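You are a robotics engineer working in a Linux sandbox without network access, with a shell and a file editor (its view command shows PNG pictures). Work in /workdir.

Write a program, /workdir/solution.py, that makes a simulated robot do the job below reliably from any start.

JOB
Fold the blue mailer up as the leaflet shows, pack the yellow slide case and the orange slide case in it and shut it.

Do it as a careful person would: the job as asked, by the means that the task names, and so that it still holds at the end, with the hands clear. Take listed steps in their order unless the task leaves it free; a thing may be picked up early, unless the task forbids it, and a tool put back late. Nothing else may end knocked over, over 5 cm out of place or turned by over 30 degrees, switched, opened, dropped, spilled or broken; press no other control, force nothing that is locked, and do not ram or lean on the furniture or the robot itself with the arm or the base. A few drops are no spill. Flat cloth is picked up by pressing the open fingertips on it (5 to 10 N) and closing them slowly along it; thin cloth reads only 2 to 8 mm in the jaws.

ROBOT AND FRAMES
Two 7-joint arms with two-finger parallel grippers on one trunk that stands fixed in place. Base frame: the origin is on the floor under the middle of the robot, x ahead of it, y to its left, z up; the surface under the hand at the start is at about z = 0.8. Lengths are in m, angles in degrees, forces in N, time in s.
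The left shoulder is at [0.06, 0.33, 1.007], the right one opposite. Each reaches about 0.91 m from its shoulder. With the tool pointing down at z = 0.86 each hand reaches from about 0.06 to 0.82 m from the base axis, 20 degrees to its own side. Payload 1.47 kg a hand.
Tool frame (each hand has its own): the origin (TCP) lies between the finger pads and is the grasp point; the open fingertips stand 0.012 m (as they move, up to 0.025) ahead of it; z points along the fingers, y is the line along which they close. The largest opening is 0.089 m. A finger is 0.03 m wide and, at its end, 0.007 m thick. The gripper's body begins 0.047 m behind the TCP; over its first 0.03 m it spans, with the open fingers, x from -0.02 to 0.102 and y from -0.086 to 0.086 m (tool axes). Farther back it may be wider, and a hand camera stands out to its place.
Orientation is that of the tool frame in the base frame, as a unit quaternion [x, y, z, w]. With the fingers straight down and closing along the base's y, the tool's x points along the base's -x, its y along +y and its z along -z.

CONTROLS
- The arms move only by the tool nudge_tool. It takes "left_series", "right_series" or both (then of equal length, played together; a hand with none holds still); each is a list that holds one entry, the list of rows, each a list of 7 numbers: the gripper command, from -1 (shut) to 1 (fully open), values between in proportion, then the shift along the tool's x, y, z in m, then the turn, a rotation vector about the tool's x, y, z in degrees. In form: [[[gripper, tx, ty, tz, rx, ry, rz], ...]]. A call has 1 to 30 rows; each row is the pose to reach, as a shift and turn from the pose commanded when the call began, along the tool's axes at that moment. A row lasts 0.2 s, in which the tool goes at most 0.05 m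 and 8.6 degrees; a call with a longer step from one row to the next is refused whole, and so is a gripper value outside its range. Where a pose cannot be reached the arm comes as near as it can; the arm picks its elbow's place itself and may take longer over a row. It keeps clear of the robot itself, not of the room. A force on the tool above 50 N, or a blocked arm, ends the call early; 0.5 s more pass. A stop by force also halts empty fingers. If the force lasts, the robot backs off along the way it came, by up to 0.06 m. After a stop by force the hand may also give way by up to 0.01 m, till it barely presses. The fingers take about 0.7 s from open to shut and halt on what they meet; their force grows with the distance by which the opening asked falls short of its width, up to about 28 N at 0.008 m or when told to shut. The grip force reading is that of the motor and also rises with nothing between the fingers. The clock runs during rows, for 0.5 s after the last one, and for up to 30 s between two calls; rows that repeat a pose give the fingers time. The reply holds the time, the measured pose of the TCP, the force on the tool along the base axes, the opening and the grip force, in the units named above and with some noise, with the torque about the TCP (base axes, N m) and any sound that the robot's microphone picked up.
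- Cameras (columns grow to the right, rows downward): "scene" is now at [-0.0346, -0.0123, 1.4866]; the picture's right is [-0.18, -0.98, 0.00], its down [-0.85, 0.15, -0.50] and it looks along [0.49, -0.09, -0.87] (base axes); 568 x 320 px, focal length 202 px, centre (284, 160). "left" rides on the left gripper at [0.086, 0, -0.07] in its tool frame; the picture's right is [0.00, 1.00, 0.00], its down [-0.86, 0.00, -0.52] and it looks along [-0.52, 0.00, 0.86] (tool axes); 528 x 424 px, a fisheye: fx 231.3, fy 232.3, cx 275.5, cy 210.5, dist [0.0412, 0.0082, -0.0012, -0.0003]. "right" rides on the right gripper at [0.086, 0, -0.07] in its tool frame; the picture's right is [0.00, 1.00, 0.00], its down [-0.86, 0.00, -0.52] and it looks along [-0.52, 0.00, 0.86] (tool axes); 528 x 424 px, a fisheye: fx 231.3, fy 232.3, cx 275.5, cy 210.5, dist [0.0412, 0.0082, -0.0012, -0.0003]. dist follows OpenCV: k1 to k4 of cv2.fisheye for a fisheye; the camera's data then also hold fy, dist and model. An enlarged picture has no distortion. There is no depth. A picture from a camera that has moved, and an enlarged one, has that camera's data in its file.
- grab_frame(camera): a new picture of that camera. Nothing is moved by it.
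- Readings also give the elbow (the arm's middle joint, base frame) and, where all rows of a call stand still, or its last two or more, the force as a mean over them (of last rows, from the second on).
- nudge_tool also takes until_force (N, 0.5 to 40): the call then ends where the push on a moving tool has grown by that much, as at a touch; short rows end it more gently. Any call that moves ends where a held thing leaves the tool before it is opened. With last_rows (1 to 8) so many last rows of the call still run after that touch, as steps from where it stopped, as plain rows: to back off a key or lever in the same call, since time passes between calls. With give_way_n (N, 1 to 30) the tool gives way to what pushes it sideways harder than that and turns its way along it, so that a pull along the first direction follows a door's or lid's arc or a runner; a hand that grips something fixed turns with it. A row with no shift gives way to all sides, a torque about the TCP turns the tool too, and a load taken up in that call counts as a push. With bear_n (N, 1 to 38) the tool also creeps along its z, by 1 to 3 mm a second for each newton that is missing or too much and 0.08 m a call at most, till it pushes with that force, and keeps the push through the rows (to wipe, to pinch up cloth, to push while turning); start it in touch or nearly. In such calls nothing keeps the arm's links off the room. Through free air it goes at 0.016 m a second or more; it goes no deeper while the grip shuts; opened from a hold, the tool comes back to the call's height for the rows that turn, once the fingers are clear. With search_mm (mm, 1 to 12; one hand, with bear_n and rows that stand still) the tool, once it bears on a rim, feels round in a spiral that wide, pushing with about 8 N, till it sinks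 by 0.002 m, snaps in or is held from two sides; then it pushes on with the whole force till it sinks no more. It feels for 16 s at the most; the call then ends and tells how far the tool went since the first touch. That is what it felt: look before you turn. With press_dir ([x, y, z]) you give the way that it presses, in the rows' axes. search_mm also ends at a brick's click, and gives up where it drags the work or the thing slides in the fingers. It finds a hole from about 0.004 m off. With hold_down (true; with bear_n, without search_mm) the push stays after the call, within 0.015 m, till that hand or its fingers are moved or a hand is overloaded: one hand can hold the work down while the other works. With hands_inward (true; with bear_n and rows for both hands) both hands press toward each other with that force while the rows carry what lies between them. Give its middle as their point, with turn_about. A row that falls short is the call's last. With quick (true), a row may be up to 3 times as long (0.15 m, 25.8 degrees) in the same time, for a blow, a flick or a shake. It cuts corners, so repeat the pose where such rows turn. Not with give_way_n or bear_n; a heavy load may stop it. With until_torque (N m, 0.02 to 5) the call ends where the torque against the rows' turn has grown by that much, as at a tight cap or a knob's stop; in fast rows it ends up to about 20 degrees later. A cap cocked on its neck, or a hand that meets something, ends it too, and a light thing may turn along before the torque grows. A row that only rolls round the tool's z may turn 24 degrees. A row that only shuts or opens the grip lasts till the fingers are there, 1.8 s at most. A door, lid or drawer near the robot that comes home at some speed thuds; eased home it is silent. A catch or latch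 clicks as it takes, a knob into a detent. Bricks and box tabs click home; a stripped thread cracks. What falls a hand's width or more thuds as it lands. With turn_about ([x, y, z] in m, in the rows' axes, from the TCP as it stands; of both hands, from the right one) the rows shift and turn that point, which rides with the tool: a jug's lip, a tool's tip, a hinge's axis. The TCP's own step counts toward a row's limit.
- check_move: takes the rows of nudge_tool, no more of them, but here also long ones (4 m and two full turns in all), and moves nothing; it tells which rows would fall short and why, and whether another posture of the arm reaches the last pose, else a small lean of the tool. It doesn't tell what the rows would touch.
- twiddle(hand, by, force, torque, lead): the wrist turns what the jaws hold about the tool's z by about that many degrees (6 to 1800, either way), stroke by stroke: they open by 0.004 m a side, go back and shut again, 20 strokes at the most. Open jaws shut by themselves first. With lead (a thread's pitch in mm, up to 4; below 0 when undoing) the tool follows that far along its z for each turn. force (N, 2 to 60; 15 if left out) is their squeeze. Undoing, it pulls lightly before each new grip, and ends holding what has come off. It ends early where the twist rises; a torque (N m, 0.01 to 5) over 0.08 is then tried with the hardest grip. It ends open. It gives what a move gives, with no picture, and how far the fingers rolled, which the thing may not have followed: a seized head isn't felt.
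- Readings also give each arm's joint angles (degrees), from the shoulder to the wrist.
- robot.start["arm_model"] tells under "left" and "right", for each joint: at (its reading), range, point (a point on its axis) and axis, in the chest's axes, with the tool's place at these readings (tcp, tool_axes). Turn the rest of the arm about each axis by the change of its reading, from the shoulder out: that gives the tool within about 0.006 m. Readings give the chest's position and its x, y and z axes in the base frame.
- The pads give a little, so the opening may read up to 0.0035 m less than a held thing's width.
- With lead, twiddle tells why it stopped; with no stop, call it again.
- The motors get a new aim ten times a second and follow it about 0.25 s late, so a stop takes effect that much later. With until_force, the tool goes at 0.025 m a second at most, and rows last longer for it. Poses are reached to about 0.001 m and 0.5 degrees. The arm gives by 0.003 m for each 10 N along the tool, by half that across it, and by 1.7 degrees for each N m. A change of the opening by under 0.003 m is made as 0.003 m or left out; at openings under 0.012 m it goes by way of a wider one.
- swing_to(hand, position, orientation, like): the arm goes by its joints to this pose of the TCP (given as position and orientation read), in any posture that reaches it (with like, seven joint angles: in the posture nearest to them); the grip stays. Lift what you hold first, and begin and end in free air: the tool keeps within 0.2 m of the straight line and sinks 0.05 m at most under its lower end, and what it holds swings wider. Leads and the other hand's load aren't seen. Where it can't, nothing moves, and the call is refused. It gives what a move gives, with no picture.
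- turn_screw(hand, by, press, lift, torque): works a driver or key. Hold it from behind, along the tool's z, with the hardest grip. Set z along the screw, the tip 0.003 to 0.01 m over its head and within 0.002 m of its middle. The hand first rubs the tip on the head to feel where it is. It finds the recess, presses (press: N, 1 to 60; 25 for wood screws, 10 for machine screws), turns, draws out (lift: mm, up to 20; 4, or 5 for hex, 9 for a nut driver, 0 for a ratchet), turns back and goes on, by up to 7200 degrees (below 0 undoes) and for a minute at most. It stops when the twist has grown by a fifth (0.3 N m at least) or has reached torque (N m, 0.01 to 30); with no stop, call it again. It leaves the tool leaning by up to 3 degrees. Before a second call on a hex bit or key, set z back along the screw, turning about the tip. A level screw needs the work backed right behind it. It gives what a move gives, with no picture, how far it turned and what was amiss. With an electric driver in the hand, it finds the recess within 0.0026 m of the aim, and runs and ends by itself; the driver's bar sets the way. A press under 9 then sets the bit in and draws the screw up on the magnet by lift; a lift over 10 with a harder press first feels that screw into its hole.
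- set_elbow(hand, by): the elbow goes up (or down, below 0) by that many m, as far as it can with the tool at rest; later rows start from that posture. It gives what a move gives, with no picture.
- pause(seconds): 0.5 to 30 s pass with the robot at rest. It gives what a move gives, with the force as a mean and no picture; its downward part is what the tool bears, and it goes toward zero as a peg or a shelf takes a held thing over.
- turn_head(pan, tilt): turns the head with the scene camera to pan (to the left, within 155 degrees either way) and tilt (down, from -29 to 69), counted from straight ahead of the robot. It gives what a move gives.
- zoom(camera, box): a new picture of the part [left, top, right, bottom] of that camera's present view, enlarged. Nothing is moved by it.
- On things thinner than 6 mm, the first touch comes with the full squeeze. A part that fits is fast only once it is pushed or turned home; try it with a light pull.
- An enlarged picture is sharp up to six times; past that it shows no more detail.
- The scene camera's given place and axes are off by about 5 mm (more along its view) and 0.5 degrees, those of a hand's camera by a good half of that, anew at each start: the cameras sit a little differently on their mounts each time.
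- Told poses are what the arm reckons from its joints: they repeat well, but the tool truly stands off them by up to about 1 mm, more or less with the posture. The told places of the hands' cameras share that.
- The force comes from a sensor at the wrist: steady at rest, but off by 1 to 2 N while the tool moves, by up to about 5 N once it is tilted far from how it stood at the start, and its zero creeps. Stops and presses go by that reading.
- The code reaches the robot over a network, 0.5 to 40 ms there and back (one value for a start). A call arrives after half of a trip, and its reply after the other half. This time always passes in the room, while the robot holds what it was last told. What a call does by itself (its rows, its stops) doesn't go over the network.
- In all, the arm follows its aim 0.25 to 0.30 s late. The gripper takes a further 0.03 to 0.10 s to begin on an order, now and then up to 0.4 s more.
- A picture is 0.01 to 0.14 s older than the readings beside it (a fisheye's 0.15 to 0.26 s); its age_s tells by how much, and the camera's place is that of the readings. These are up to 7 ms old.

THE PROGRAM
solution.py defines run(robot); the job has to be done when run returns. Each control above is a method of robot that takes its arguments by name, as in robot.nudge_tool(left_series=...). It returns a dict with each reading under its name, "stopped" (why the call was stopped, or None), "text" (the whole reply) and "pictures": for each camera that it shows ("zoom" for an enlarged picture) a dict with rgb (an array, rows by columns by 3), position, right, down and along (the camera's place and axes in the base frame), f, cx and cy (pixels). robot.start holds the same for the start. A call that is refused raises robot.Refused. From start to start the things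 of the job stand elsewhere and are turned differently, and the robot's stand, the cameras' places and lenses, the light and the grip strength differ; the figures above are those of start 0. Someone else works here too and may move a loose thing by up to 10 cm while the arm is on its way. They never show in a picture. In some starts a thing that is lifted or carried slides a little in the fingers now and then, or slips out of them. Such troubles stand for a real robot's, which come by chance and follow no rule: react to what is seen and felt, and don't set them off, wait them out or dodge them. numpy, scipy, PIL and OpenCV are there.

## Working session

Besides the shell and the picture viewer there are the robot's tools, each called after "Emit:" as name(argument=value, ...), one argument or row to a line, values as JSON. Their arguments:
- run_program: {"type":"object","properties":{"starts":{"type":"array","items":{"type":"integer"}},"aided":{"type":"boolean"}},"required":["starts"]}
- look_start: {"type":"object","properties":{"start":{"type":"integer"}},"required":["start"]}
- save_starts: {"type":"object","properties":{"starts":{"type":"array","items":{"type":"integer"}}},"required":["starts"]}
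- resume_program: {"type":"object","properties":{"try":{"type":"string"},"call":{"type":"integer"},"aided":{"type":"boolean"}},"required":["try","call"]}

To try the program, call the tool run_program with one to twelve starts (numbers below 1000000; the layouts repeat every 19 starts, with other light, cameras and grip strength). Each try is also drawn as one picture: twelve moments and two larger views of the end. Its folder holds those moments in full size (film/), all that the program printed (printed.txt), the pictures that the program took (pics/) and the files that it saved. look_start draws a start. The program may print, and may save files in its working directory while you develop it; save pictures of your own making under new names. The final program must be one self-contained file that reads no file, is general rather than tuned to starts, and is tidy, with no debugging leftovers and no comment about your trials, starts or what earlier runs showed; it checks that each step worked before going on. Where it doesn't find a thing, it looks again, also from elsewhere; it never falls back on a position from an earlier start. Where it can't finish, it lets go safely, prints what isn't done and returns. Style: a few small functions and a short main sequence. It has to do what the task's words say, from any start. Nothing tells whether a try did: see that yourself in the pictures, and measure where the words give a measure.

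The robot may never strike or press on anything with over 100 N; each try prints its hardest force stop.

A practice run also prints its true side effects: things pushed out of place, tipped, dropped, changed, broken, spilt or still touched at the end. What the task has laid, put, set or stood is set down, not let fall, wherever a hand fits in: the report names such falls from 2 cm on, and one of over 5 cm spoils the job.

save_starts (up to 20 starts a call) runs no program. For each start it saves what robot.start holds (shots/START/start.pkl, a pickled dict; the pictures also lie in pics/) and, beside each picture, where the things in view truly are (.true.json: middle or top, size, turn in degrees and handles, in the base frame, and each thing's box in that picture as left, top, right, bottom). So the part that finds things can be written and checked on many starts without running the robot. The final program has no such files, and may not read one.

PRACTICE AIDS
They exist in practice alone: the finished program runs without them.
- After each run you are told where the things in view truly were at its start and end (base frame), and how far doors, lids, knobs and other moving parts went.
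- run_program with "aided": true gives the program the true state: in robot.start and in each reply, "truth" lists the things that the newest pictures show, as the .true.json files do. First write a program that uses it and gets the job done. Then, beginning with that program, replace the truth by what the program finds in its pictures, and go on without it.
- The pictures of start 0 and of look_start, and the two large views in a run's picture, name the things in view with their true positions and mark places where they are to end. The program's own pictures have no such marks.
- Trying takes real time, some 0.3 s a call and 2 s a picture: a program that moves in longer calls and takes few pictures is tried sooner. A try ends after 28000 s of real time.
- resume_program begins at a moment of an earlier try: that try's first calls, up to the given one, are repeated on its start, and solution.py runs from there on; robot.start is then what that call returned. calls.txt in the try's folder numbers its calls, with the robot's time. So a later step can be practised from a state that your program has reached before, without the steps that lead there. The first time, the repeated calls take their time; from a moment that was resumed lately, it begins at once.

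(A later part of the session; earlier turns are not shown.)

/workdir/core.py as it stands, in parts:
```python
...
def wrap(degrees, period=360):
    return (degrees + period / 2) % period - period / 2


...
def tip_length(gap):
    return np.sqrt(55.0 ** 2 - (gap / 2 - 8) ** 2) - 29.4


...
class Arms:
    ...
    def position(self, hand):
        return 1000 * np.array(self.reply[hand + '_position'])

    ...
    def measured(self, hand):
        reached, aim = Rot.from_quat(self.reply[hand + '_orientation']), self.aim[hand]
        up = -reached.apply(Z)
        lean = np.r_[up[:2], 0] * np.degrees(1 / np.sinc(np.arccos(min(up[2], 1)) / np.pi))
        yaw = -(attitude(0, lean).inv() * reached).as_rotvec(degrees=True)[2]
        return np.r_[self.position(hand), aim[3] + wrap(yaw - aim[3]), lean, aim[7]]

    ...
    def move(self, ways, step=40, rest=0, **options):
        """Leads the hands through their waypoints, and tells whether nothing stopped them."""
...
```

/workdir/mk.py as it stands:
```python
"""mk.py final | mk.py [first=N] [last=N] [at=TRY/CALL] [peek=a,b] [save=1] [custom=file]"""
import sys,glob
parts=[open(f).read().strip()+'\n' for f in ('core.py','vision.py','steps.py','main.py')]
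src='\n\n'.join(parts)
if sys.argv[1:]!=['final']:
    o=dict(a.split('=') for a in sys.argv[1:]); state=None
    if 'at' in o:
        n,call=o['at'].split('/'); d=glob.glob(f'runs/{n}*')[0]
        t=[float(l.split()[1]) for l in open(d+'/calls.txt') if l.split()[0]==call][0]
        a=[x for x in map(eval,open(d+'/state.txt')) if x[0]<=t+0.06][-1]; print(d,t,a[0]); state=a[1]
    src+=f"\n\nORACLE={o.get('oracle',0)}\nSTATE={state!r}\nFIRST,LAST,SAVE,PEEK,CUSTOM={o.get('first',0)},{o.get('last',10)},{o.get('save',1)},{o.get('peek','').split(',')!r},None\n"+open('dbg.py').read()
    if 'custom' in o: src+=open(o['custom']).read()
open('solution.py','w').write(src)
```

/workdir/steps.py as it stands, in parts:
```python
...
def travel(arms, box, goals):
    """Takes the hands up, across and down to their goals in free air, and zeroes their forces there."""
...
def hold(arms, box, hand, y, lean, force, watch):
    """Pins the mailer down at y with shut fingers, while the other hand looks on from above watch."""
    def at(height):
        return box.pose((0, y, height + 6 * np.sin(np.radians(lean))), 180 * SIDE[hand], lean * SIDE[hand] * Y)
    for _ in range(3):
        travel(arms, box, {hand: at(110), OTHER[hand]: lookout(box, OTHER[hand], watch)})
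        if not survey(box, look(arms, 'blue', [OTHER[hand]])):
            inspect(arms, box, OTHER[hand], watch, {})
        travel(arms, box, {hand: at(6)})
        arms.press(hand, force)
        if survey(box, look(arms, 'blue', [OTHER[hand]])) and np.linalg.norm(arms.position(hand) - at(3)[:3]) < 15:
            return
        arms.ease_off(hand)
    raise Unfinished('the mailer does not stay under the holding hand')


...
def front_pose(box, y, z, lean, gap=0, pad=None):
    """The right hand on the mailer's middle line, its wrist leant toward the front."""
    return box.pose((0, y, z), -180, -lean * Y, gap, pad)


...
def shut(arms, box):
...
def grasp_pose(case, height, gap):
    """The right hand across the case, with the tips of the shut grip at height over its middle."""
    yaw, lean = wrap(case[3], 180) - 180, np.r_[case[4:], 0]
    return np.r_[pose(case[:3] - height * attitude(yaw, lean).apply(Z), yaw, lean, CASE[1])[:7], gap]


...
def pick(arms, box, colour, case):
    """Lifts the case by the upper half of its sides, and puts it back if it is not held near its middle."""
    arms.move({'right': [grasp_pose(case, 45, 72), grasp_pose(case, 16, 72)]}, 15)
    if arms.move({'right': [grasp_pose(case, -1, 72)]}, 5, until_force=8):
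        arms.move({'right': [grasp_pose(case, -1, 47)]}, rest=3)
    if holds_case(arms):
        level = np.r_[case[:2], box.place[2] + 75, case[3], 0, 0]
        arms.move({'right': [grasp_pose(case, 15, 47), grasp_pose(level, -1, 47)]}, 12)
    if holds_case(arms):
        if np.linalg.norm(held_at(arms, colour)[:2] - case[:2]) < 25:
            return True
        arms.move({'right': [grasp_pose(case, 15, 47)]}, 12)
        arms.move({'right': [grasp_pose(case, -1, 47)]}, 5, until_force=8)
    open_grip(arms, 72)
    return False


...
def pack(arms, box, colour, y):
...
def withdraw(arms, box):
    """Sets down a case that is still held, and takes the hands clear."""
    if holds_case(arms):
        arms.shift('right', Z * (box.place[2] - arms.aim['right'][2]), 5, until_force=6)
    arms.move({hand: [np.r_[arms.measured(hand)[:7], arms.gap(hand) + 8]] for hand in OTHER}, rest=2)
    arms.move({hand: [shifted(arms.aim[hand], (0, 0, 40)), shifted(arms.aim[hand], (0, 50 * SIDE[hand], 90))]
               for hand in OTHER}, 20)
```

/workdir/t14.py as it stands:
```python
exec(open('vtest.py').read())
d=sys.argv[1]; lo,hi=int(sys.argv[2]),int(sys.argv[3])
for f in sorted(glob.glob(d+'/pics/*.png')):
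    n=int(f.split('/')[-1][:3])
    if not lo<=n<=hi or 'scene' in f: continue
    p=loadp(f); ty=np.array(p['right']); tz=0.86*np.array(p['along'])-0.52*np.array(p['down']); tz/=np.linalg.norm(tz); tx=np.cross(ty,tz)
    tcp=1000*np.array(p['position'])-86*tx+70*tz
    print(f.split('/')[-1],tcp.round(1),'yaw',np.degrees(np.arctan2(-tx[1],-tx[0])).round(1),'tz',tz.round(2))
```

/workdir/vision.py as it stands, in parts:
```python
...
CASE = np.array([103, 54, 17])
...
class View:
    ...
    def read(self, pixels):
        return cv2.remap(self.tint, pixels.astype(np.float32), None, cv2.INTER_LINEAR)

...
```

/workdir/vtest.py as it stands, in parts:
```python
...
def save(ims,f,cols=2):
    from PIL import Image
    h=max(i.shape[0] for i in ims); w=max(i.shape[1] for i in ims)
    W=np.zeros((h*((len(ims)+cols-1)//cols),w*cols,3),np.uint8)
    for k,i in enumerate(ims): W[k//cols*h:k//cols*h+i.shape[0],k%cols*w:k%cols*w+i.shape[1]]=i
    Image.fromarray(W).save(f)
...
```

View /workdir/pics/a.png

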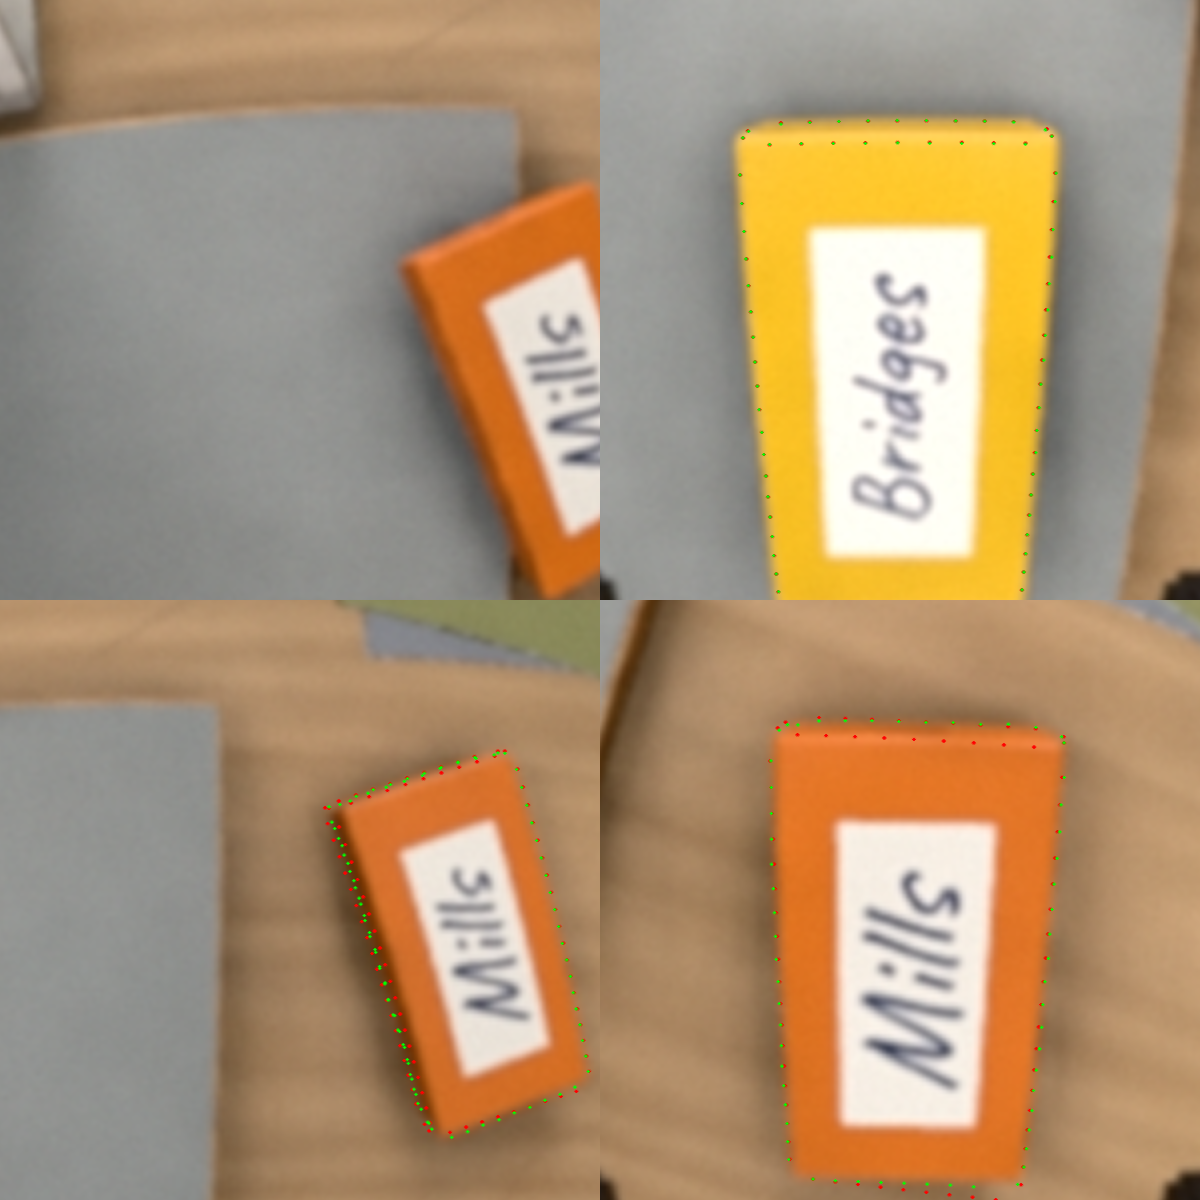

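```bash
cd /workdir; for s in 191 193 195 200 207; do echo $s; python - <<E
L=[l.split() for l in open('runs/058_start$s/calls.txt')]
out=[];n=0
for l in L:
    if l[3]=='nudge_tool': n+=1
    else: out.append(f"{n}{l[3][0].upper()}" + (f"({l[0]})" if l[3][0]=='p' else '')); n=0
print(' '.join(out))
E
done
```

```text
191
0G 0G 0G 2G 0G 2G 0G 2G 0G 5G 2G 0G 0G 2G 9G 12P(52) 3G 2G 13P(73) 3G 2G 3P(84) 4P(89) 3G 2G 3G 8G 3P(113) 4P(118) 3G 2G 11G 2G 5P(146) 18G 2G 5G 11G 10P(197) 3G 2G 7G 11G 9P(234) 3G 2G 8P(250) 3G 2G 3G 8G 4P(275) 4G 2G 2G 2G 2G 2G 4G 1G 7G 2G 2G 2G 2G 6G 2G 2G 2G 4G 1G 6G 2G 2G 10P(369) 3G 2G 2G
193
0G 0G 0G 2G 0G 2G 0G 2G 0G 5G 2G 0G 0G 1S 1G 9G 11P(52) 3G 2G 13P(73) 3G 2G 3P(84) 4P(89) 3G 2G 3G 8G 3P(113) 4P(118) 3G 2G 12G 2G 6P(148) 13G 2G 5G 11G 10P(194) 3G 2G 9P(211) 3G 2G 8P(227) 3G 2G 3G 9G 4P(253) 4G 2G 2G 2G 2G 2G 4G 1G 7G 2G 2G 2G 2G 4G 1G 6G 2G 2G 9P(330) 3G 2G 2G
195
0G 0G 0G 2G 0G 2G 0G 2G 0G 5G 2G 0G 0G 1S 1G 8G 10P(50) 3G 2G 14P(72) 3G 2G 3P(83) 4P(88) 3G 2G 3G 11G 3P(115) 4P(120) 3G 2G 11G 2G 11G 2G 5P(163) 13G 2G 5G 11G 10P(209) 3G 2G 7G 11G 9P(246) 3G 2G 8P(262) 3G 2G 3G 9G 4P(288) 4G 2G 2G 2G 2G 2G 4G 1G 7G 2G 2G 2G 2G 4G 1G 6G 2G 2G 10P(366) 3G 2G 2G
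200
0G 0G 0G 1S 1G 0G 2G 0G 2G 0G 5G 2G 0G 0G 1S 1G 10G 10P(53) 3G 2G 13P(74) 3G 2G 3P(85) 4P(90) 3G 2G 3G 8G 3P(114) 4P(119) 3G 2G 12G 2G 13G 2G 6P(166) 18G 2G 5G 11G 10P(217) 3G 2G 9P(234) 3G 2G 8P(250) 3G 2G 3G 10G 4P(277) 4G 2G 2G 2G 2G 2G 4G 1G 7G 2G 2G 2G 2G 4G 1G 6G 2G 2G 9P(354) 3G 2G 2G
207
0G 0G 0G 2G 0G 2G 0G 2G 0G 5G 2G 0G 0G 1S 1G 9G 11P(52) 3G 2G 13P(73) 3G 2G 3P(84) 4P(89) 3G 2G 3G 10G 3P(115) 4P(120) 3G 2G 11G 2G 5P(148) 13G 2G 5G 11G 10P(194) 3G 2G 7G 11G 10P(232) 3G 2G 8P(248) 3G 2G 3G 8G 4P(273) 4G 2G 2G 2G 2G 2G 4G 1G 7G 2G 2G 2G 2G 2G 2G 4G 1G 7G 2G 2G 2G 2G 4G 4G 2G 2G 2G 4G 1G 6G 2G 2G 9P(402) 3G 2G 2G
```

```bash
cd /workdir && python - <<E
for s,a,b in ((191,118,148),(195,120,165),(200,119,168),(193,118,150)):
    L=[l.split() for l in open(f'runs/058_start{s}/calls.txt')]
    print(s,' '.join(f"{L[i][0]}{L[i][3][0]}:{float(L[i][1])-float(L[i-1][1]):.1f}" for i in range(a,b)))
E
for s in 195 200; do python t14.py runs/058_start$s 140 185; done
```

```text
191 119n:1.6 120n:1.9 121n:1.2 122g:0.0 123n:1.4 124n:1.2 125g:0.0 126n:9.1 127n:1.7 128n:1.2 129n:1.6 130n:1.5 131n:2.0 132n:1.9 133n:5.2 134n:2.0 135n:3.8 136n:1.1 137g:0.0 138n:1.4 139n:1.2 140g:0.0 141n:9.5 142n:1.8 143n:3.2 144n:5.7 145n:1.8 146p:4.5 147n:4.2 148n:3.2
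195 121n:1.6 122n:1.9 123n:1.2 124g:0.0 125n:1.3 126n:1.2 127g:0.0 128n:9.3 129n:1.7 130n:1.2 131n:1.5 132n:1.0 133n:1.9 134n:2.0 135n:5.1 136n:2.1 137n:3.7 138n:1.2 139g:0.0 140n:1.4 141n:1.1 142g:0.0 143n:10.2 144n:1.8 145n:3.1 146n:0.9 147n:1.2 148n:0.7 149n:0.7 150n:0.8 151n:0.7 152n:4.2 153n:1.1 154g:0.0 155n:2.1 156n:1.2 157g:0.0 158n:10.2 159n:1.8 160n:3.1 161n:5.8 162n:1.7 163p:4.5 164n:4.1 165n:3.3
200 120n:1.5 121n:1.9 122n:1.2 123g:0.0 124n:1.4 125n:1.1 126g:0.0 127n:9.2 128n:1.8 129n:1.1 130n:1.6 131n:1.4 132n:0.8 133n:1.9 134n:2.2 135n:5.1 136n:2.0 137n:3.7 138n:1.1 139g:0.0 140n:1.4 141n:1.1 142g:0.1 143n:9.8 144n:1.7 145n:3.1 146n:1.0 147n:1.1 148n:1.0 149n:0.7 150n:0.8 151n:0.7 152n:0.7 153n:0.8 154n:4.1 155n:1.2 156g:0.0 157n:1.3 158n:1.2 159g:0.0 160n:8.5 161n:1.7 162n:3.2 163n:5.7 164n:1.8 165n:1.7 166p:4.5 167n:4.4 168n:3.1
193 119n:1.5 120n:2.0 121n:1.2 122g:0.0 123n:1.4 124n:1.2 125g:0.0 126n:9.5 127n:1.8 128n:1.2 129n:1.5 130n:1.0 131n:0.8 132n:2.6 133n:2.2 134n:5.1 135n:2.2 136n:3.8 137n:1.1 138g:0.1 139n:1.4 140n:1.1 141g:0.1 142n:9.5 143n:1.8 144n:3.1 145n:5.8 146n:1.8 147n:1.8 148p:4.5 149n:4.4 150n:3.2
152_right.png [318.8   1.8 949.3] yaw 90.1 tz [ 0. -0. -1.]
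155_right.png [388.9   1.5 949.4] yaw 90.1 tz [-0. -0. -1.]
169_right.png [318.  -68.1 949.9] yaw 89.6 tz [ 0. -0. -1.]
172_right.png [388.2 -68.2 949.5] yaw 89.6 tz [ 0. -0. -1.]
151_right.png [371.6 106.7 949.6] yaw 90.3 tz [ 0. -0. -1.]
154_right.png [442.2 106.8 949.5] yaw 90.3 tz [ 0. -0. -1.]
169_right.png [372.6  36.8 949.4] yaw 90.3 tz [-0.  0. -1.]
172_right.png [442.3  37.1 950. ] yaw 90.3 tz [-0.  0. -1.]
```

```bash
cd /workdir && ls runs/058_start195/pics runs/058_start200/pics | grep "^1[3-7].*png" | tr '\n' ' '; python - <<E
from PIL import Image
import glob
fs=['058_start195/pics/152','058_start195/pics/169','058_start195/pics/172','058_start200/pics/151','058_start200/pics/169','058_start200/pics/172']
W=Image.new('RGB',(3*520,2*520))
for i,f in enumerate(fs):
    W.paste(Image.open('runs/'+f+'_right.png').crop((140,20,400,280)).resize((520,520),Image.LANCZOS),(i%3*520,i//3*520))
W.save('pics/a.png')
E
grep -B8 -A12 "STOP.*50" runs/048_start115/log.txt | cut -c1-260
```

```text
136_right.png 152_right.png 155_right.png 169_right.png 172_right.png 135_right.png 151_right.png 154_right.png 169_right.png 172_right.png 
```

View /workdir/pics/a.png

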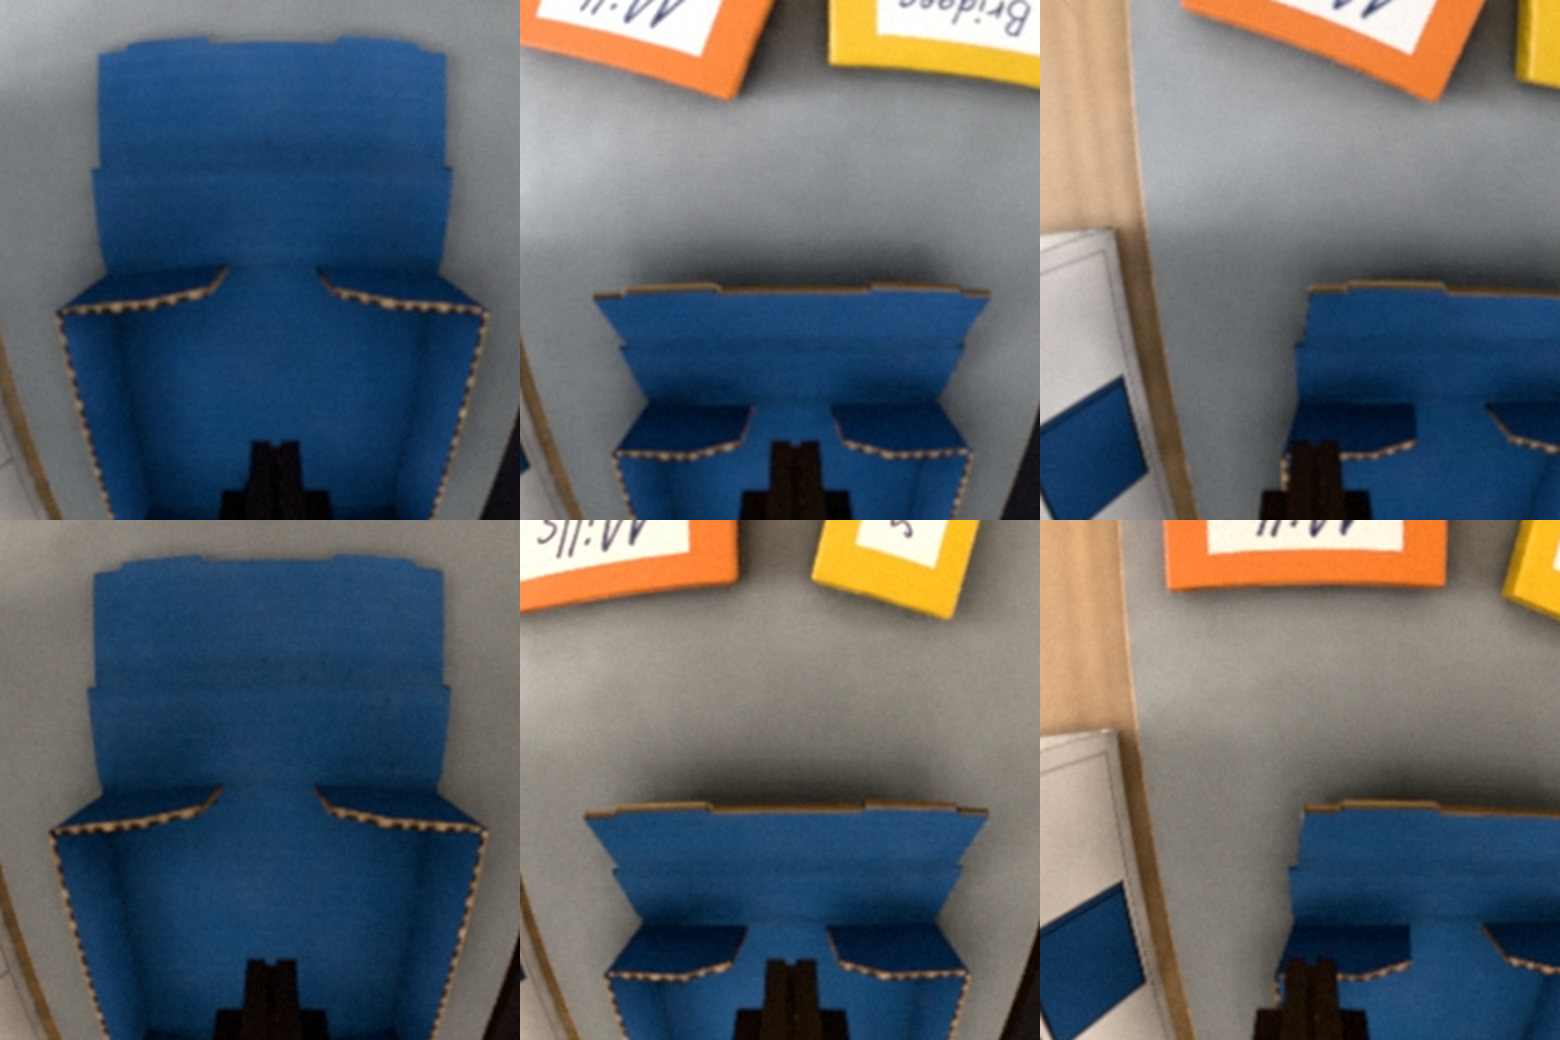

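```bash
cd /workdir && grep -n -B6 -A10 "STOP" runs/048_start115/log.txt | cut -c1-300 | head -70; cat > solution.py <<'E'
def run(robot):
    print(robot.start['text'][:1500])
    for c in ('left','right','scene'): robot.grab_frame(camera=c)
E
```

```text
1-== find the blank 0.0 [  85  -33  -49  119  -24   85 -137] [  58  -23  -19  109   -7   92 -141]
2-    SWING left [  3.   0.   0. 154.   0.  76. -66.] [-4.5, -43.9, 0.0, 156.1, 0.1, 67.8, -94.7] 5.0
3-    SWING left [-12.   0.   0. 154.   0.  77.  57.] [-5.1, -43.9, 0.5, 156.1, 0.5, 67.9, 85.0] 15.5
4:    23.4 find_blank r e=0.0,0.0,0.0 F=0.3,-0.1,0.3 g=0.0/22 STOP
5-mount [-2.06  1.13 -4.19  0.04  0.19 -0.28] [-0.36 -2.09  2.87  0.06  0.01 -0.29] cast [1.01 1.01 0.98] [0.98 1.02 1.  ] [317.2 113.6 814.6  -0. ]
6-== make room for the fingers 23.4 [ -5 -44   1 156   1  68  85] [ 44  12  13 125  -4  44 150]
7-   sv1 t=30 [104, 90] [ 0.3  0.2 -0. ]   3.6s
8-== fold the sides up 29.8 [ -5 -44   1 156   1  68  85] [ 37   1   8 119   0  60 136]
9-   sv2 t=39 [130] [ 0.8 -3.1 -0. ]   3.4s
10-    46.3 press r e=0.1,0.1,2.2 F=-1.8,-2.0,5.6 g=0.0/22 
11-    47.5 press r e=0.8,0.5,9.8 F=-3.8,-5.7,19.6 g=0.0/22 
12-    48.4 press r e=2.3,2.1,15.0 F=-4.1,-5.6,27.9 g=0.0/23 
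13-    49.2 press r e=3.8,3.7,16.7 F=-2.3,-3.2,29.8 g=0.0/23 
14-    50.0 press r e=4.7,4.5,17.7 F=-0.2,-1.7,30.2 g=0.0/22 
--
65-    245.0 pry r e=0.0,-6.0,0.6 F=-1.0,-13.4,7.3 g=47.5/8 
66-    246.9 pry r e=-0.2,-5.6,0.7 F=-1.0,-12.1,7.1 g=47.5/7 
67-    249.1 pry r e=-0.3,-0.4,0.8 F=0.2,0.2,0.3 g=44.9/0 
68-    254.3 raise_front r e=0.1,-0.3,0.6 F=0.3,-1.6,0.9 g=45.1/1 
69-    256.3 raise_front r e=0.1,-0.1,0.6 F=0.4,0.3,-0.2 g=44.9/0 
70-   sv10 t=264 [106, 99] [ 1.   1.4 -0.5] FRW=27/29 IW=16/11  5.4s
71:    278.4 crease_top r e=0.0,0.0,0.0 F=0.5,-1.1,-1.0 g=0.0/23 STOP
72-      peek  [316. 127.   0.] FFE=86 NFE=86 FRW=73
73-    284.4 crease_top r e=1.7,2.7,8.7 F=-1.9,-2.7,15.2 g=0.0/23 
74-      peek  [317. 128.   0.] FFE=106 NFE=105 FRW=92 WT=23 IW=24
75-    286.3 crease_top r e=2.7,1.7,9.3 F=-0.9,-3.6,16.3 g=0.0/22 
76-      peek  [317. 128.   0.] FS=82 NS=81 FFE=123 NFE=120 FRW=94 WT=32 IW=18
77-    288.1 crease_top r e=2.9,3.1,12.0 F=-1.7,-3.9,20.1 g=0.0/23 
78-      peek  [317. 128.   0.] FS=81 NS=78 FFE=136 NFE=125 FRW=95 WT=35 IW=17
79-    297.1 straddle_front r e=-0.2,-0.1,0.3 F=-0.8,-1.6,1.7 g=64.8/0 
80-      peek  [317. 129.   0.] FS=76 NS=73 FFE=107 NFE=103 FRW=94 WT=23 IW=13
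81-    300.9 roll_front r e=1.1,3.2,6.6 F=-0.7,1.2,9.7 g=29.3/3 
```

Emit:
resume_program(
  try="058_start195",
  call=145,
  aided=true,
)

```text
start 195: the program ran to its end; ended at 287 s after 3 calls; force stops 0; side effects: slide mailer is still touched; slide mailer roll is still touched; picture: runs/060_start195/film.png
truly, at the start (base frame, m): blue mailer middle [0.32, 0.051, 0.816], turned 0.0 degrees; yellow slide case middle [0.25, -0.207, 0.824], turned 0.0 degrees; blue mailer inside top [0.32, 0.053, 0.818], turned 0.0 degrees; orange slide case middle [0.377, -0.211, 0.824], turned -22.0 degrees; blue mailer inner wall middle [0.319, -0.1, 0.816], turned to 0.0 degrees (shut 90.0, open 0.0); mailer leaflet middle [0.58, 0.095, 0.933], turned -90.0 degrees; blue mailer right back ear middle [0.419, 0.149, 0.816], turned to 0.0 degrees (shut 90.0, open 0.0); blue mailer right side middle [0.419, 0.051, 0.816], turned to 0.0 degrees (shut 90.0, open 0.0); blue mailer back wall middle [0.32, 0.15, 0.816], turned to -0.0 degrees (shut 90.0, open 0.0); blue mailer wall top middle [0.319, -0.074, 0.816], turned to 0.0 degrees (shut 90.0, open 0.0); packing board middle [0.32, 0.078, 0.807], turned -90.0 degrees; blue mailer right front ear middle [0.418, -0.051, 0.816], turned to -0.0 degrees (shut 90.0, open 0.0); blue mailer front wall middle [0.319, -0.048, 0.816], turned to -0.0 degrees (shut 90.0, open 0.0); booklet middle [0.55, -0.36, 0.803], turned -97.0 degrees; booklet middle [0.55, -0.36, 0.801], turned -86.0 degrees; blue mailer right lid wing middle [0.41, 0.247, 0.816], turned to 0.0 degrees (shut 90.0, open 0.0)
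truly, at the end (base frame, m): blue mailer middle [0.319, 0.052, 0.818], turned 0.0 degrees; yellow slide case middle [0.251, -0.207, 0.824], turned 0.0 degrees; blue mailer inside top [0.319, 0.053, 0.82], turned 0.0 degrees; orange slide case middle [0.378, -0.211, 0.824], turned -22.0 degrees; blue mailer wall top middle [0.318, -0.027, 0.869], turned to 3.1 degrees (shut 90.0, open 0.0); blue mailer inner wall middle [0.319, -0.022, 0.894], turned to 11.9 degrees (shut 90.0, open 0.0); blue mailer front wall middle [0.318, -0.026, 0.843], turned to 85.9 degrees (shut 90.0, open 0.0); blue mailer back wall middle [0.32, 0.151, 0.816], turned to 1.5 degrees (shut 90.0, open 0.0); packing board middle [0.32, 0.078, 0.807], turned -90.0 degrees; blue mailer left back ear middle [0.265, 0.129, 0.842], turned to 83.4 degrees (shut 90.0, open 0.0); blue mailer right back ear middle [0.374, 0.128, 0.842], turned to 84.4 degrees (shut 90.0, open 0.0); blue mailer left front ear middle [0.267, -0.021, 0.846], turned to 88.8 degrees (shut 90.0, open 0.0); blue mailer right front ear middle [0.37, -0.022, 0.847], turned to 88.8 degrees (shut 90.0, open 0.0); blue mailer left side middle [0.239, 0.053, 0.841], turned to 82.4 degrees (shut 90.0, open 0.0); blue mailer right side middle [0.399, 0.052, 0.841], turned to 81.4 degrees (shut 90.0, open 0.0); blue mailer lid middle [0.32, 0.245, 0.816], turned to -0.0 degrees (shut 90.0, open 0.0)
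truly, parts that move: blue mailer inner wall turns from 90 (shut) to 0 (open) degrees: 0 at the start, 0 to 30.5 on the way, 11.9 at the end; blue mailer right back ear turns from 90 (shut) to 0 (open) degrees: 0 at the start, -19 to 146.8 on the way, 84.4 at the end; blue mailer right side turns from 90 (shut) to 0 (open) degrees: 0 at the start, 0 to 142.8 on the way, 81.4 at the end; blue mailer back wall turns from 90 (shut) to 0 (open) degrees: -0 at the start, -0 to 1.5 on the way, 1.5 at the end; blue mailer wall top turns from 90 (shut) to 0 (open) degrees: 0 at the start, 0 to 15.1 on the way, 3.1 at the end; blue mailer right front ear turns from 90 (shut) to 0 (open) degrees: -0 at the start, -19 to 147 on the way, 88.8 at the end; blue mailer front wall turns from 90 (shut) to 0 (open) degrees: -0 at the start, -0 to 85.9 on the way, 85.9 at the end; blue mailer right lid wing turns from 90 (shut) to 0 (open) degrees: 0 at the start, 0 to 0 on the way, 0 at the end
t: 286.6
left_position: [0.3197, 0.1158, 0.8393]
left_orientation: [0.951, -0.002, 0.007, 0.308]
left_force: [0.1, 0.8, 32.3]
left_ft_torque: [-0.08, 0.2, -0.09]
left_finger_gap: 0.0
left_grip_force: 22.4
left_joint angles: [74.6, -28.2, -50.3, 167.8, 36.8, 17.7, -9.5]
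left_elbow: [0.0701, 0.4462, 1.281]
right_position: [0.3177, -0.0478, 0.8722]
right_orientation: [0.955, -0.003, 0.001, -0.297]
right_force: [-0.8, -2.3, -3.3]
right_ft_torque: [-0.08, -0.03, -0.01]
right_finger_gap: 0.0
right_grip_force: 23.1
right_joint angles: [61.6, -18.4, -20.9, 159.1, 53.9, 23.8, -6.9]
right_elbow: [0.0551, -0.379, 1.3011]
right joints allow a turn about the tool's z of: [190.0, -250.0]
chest position: [-0.0004, -0.0002, 1.007]
chest axes: [[1.0, 0.0, 0.0003], [0.0, 1.0, 0.0001], [-0.0003, -0.0001, 1.0]]
head pan, tilt: [1.9, 61.1]
```

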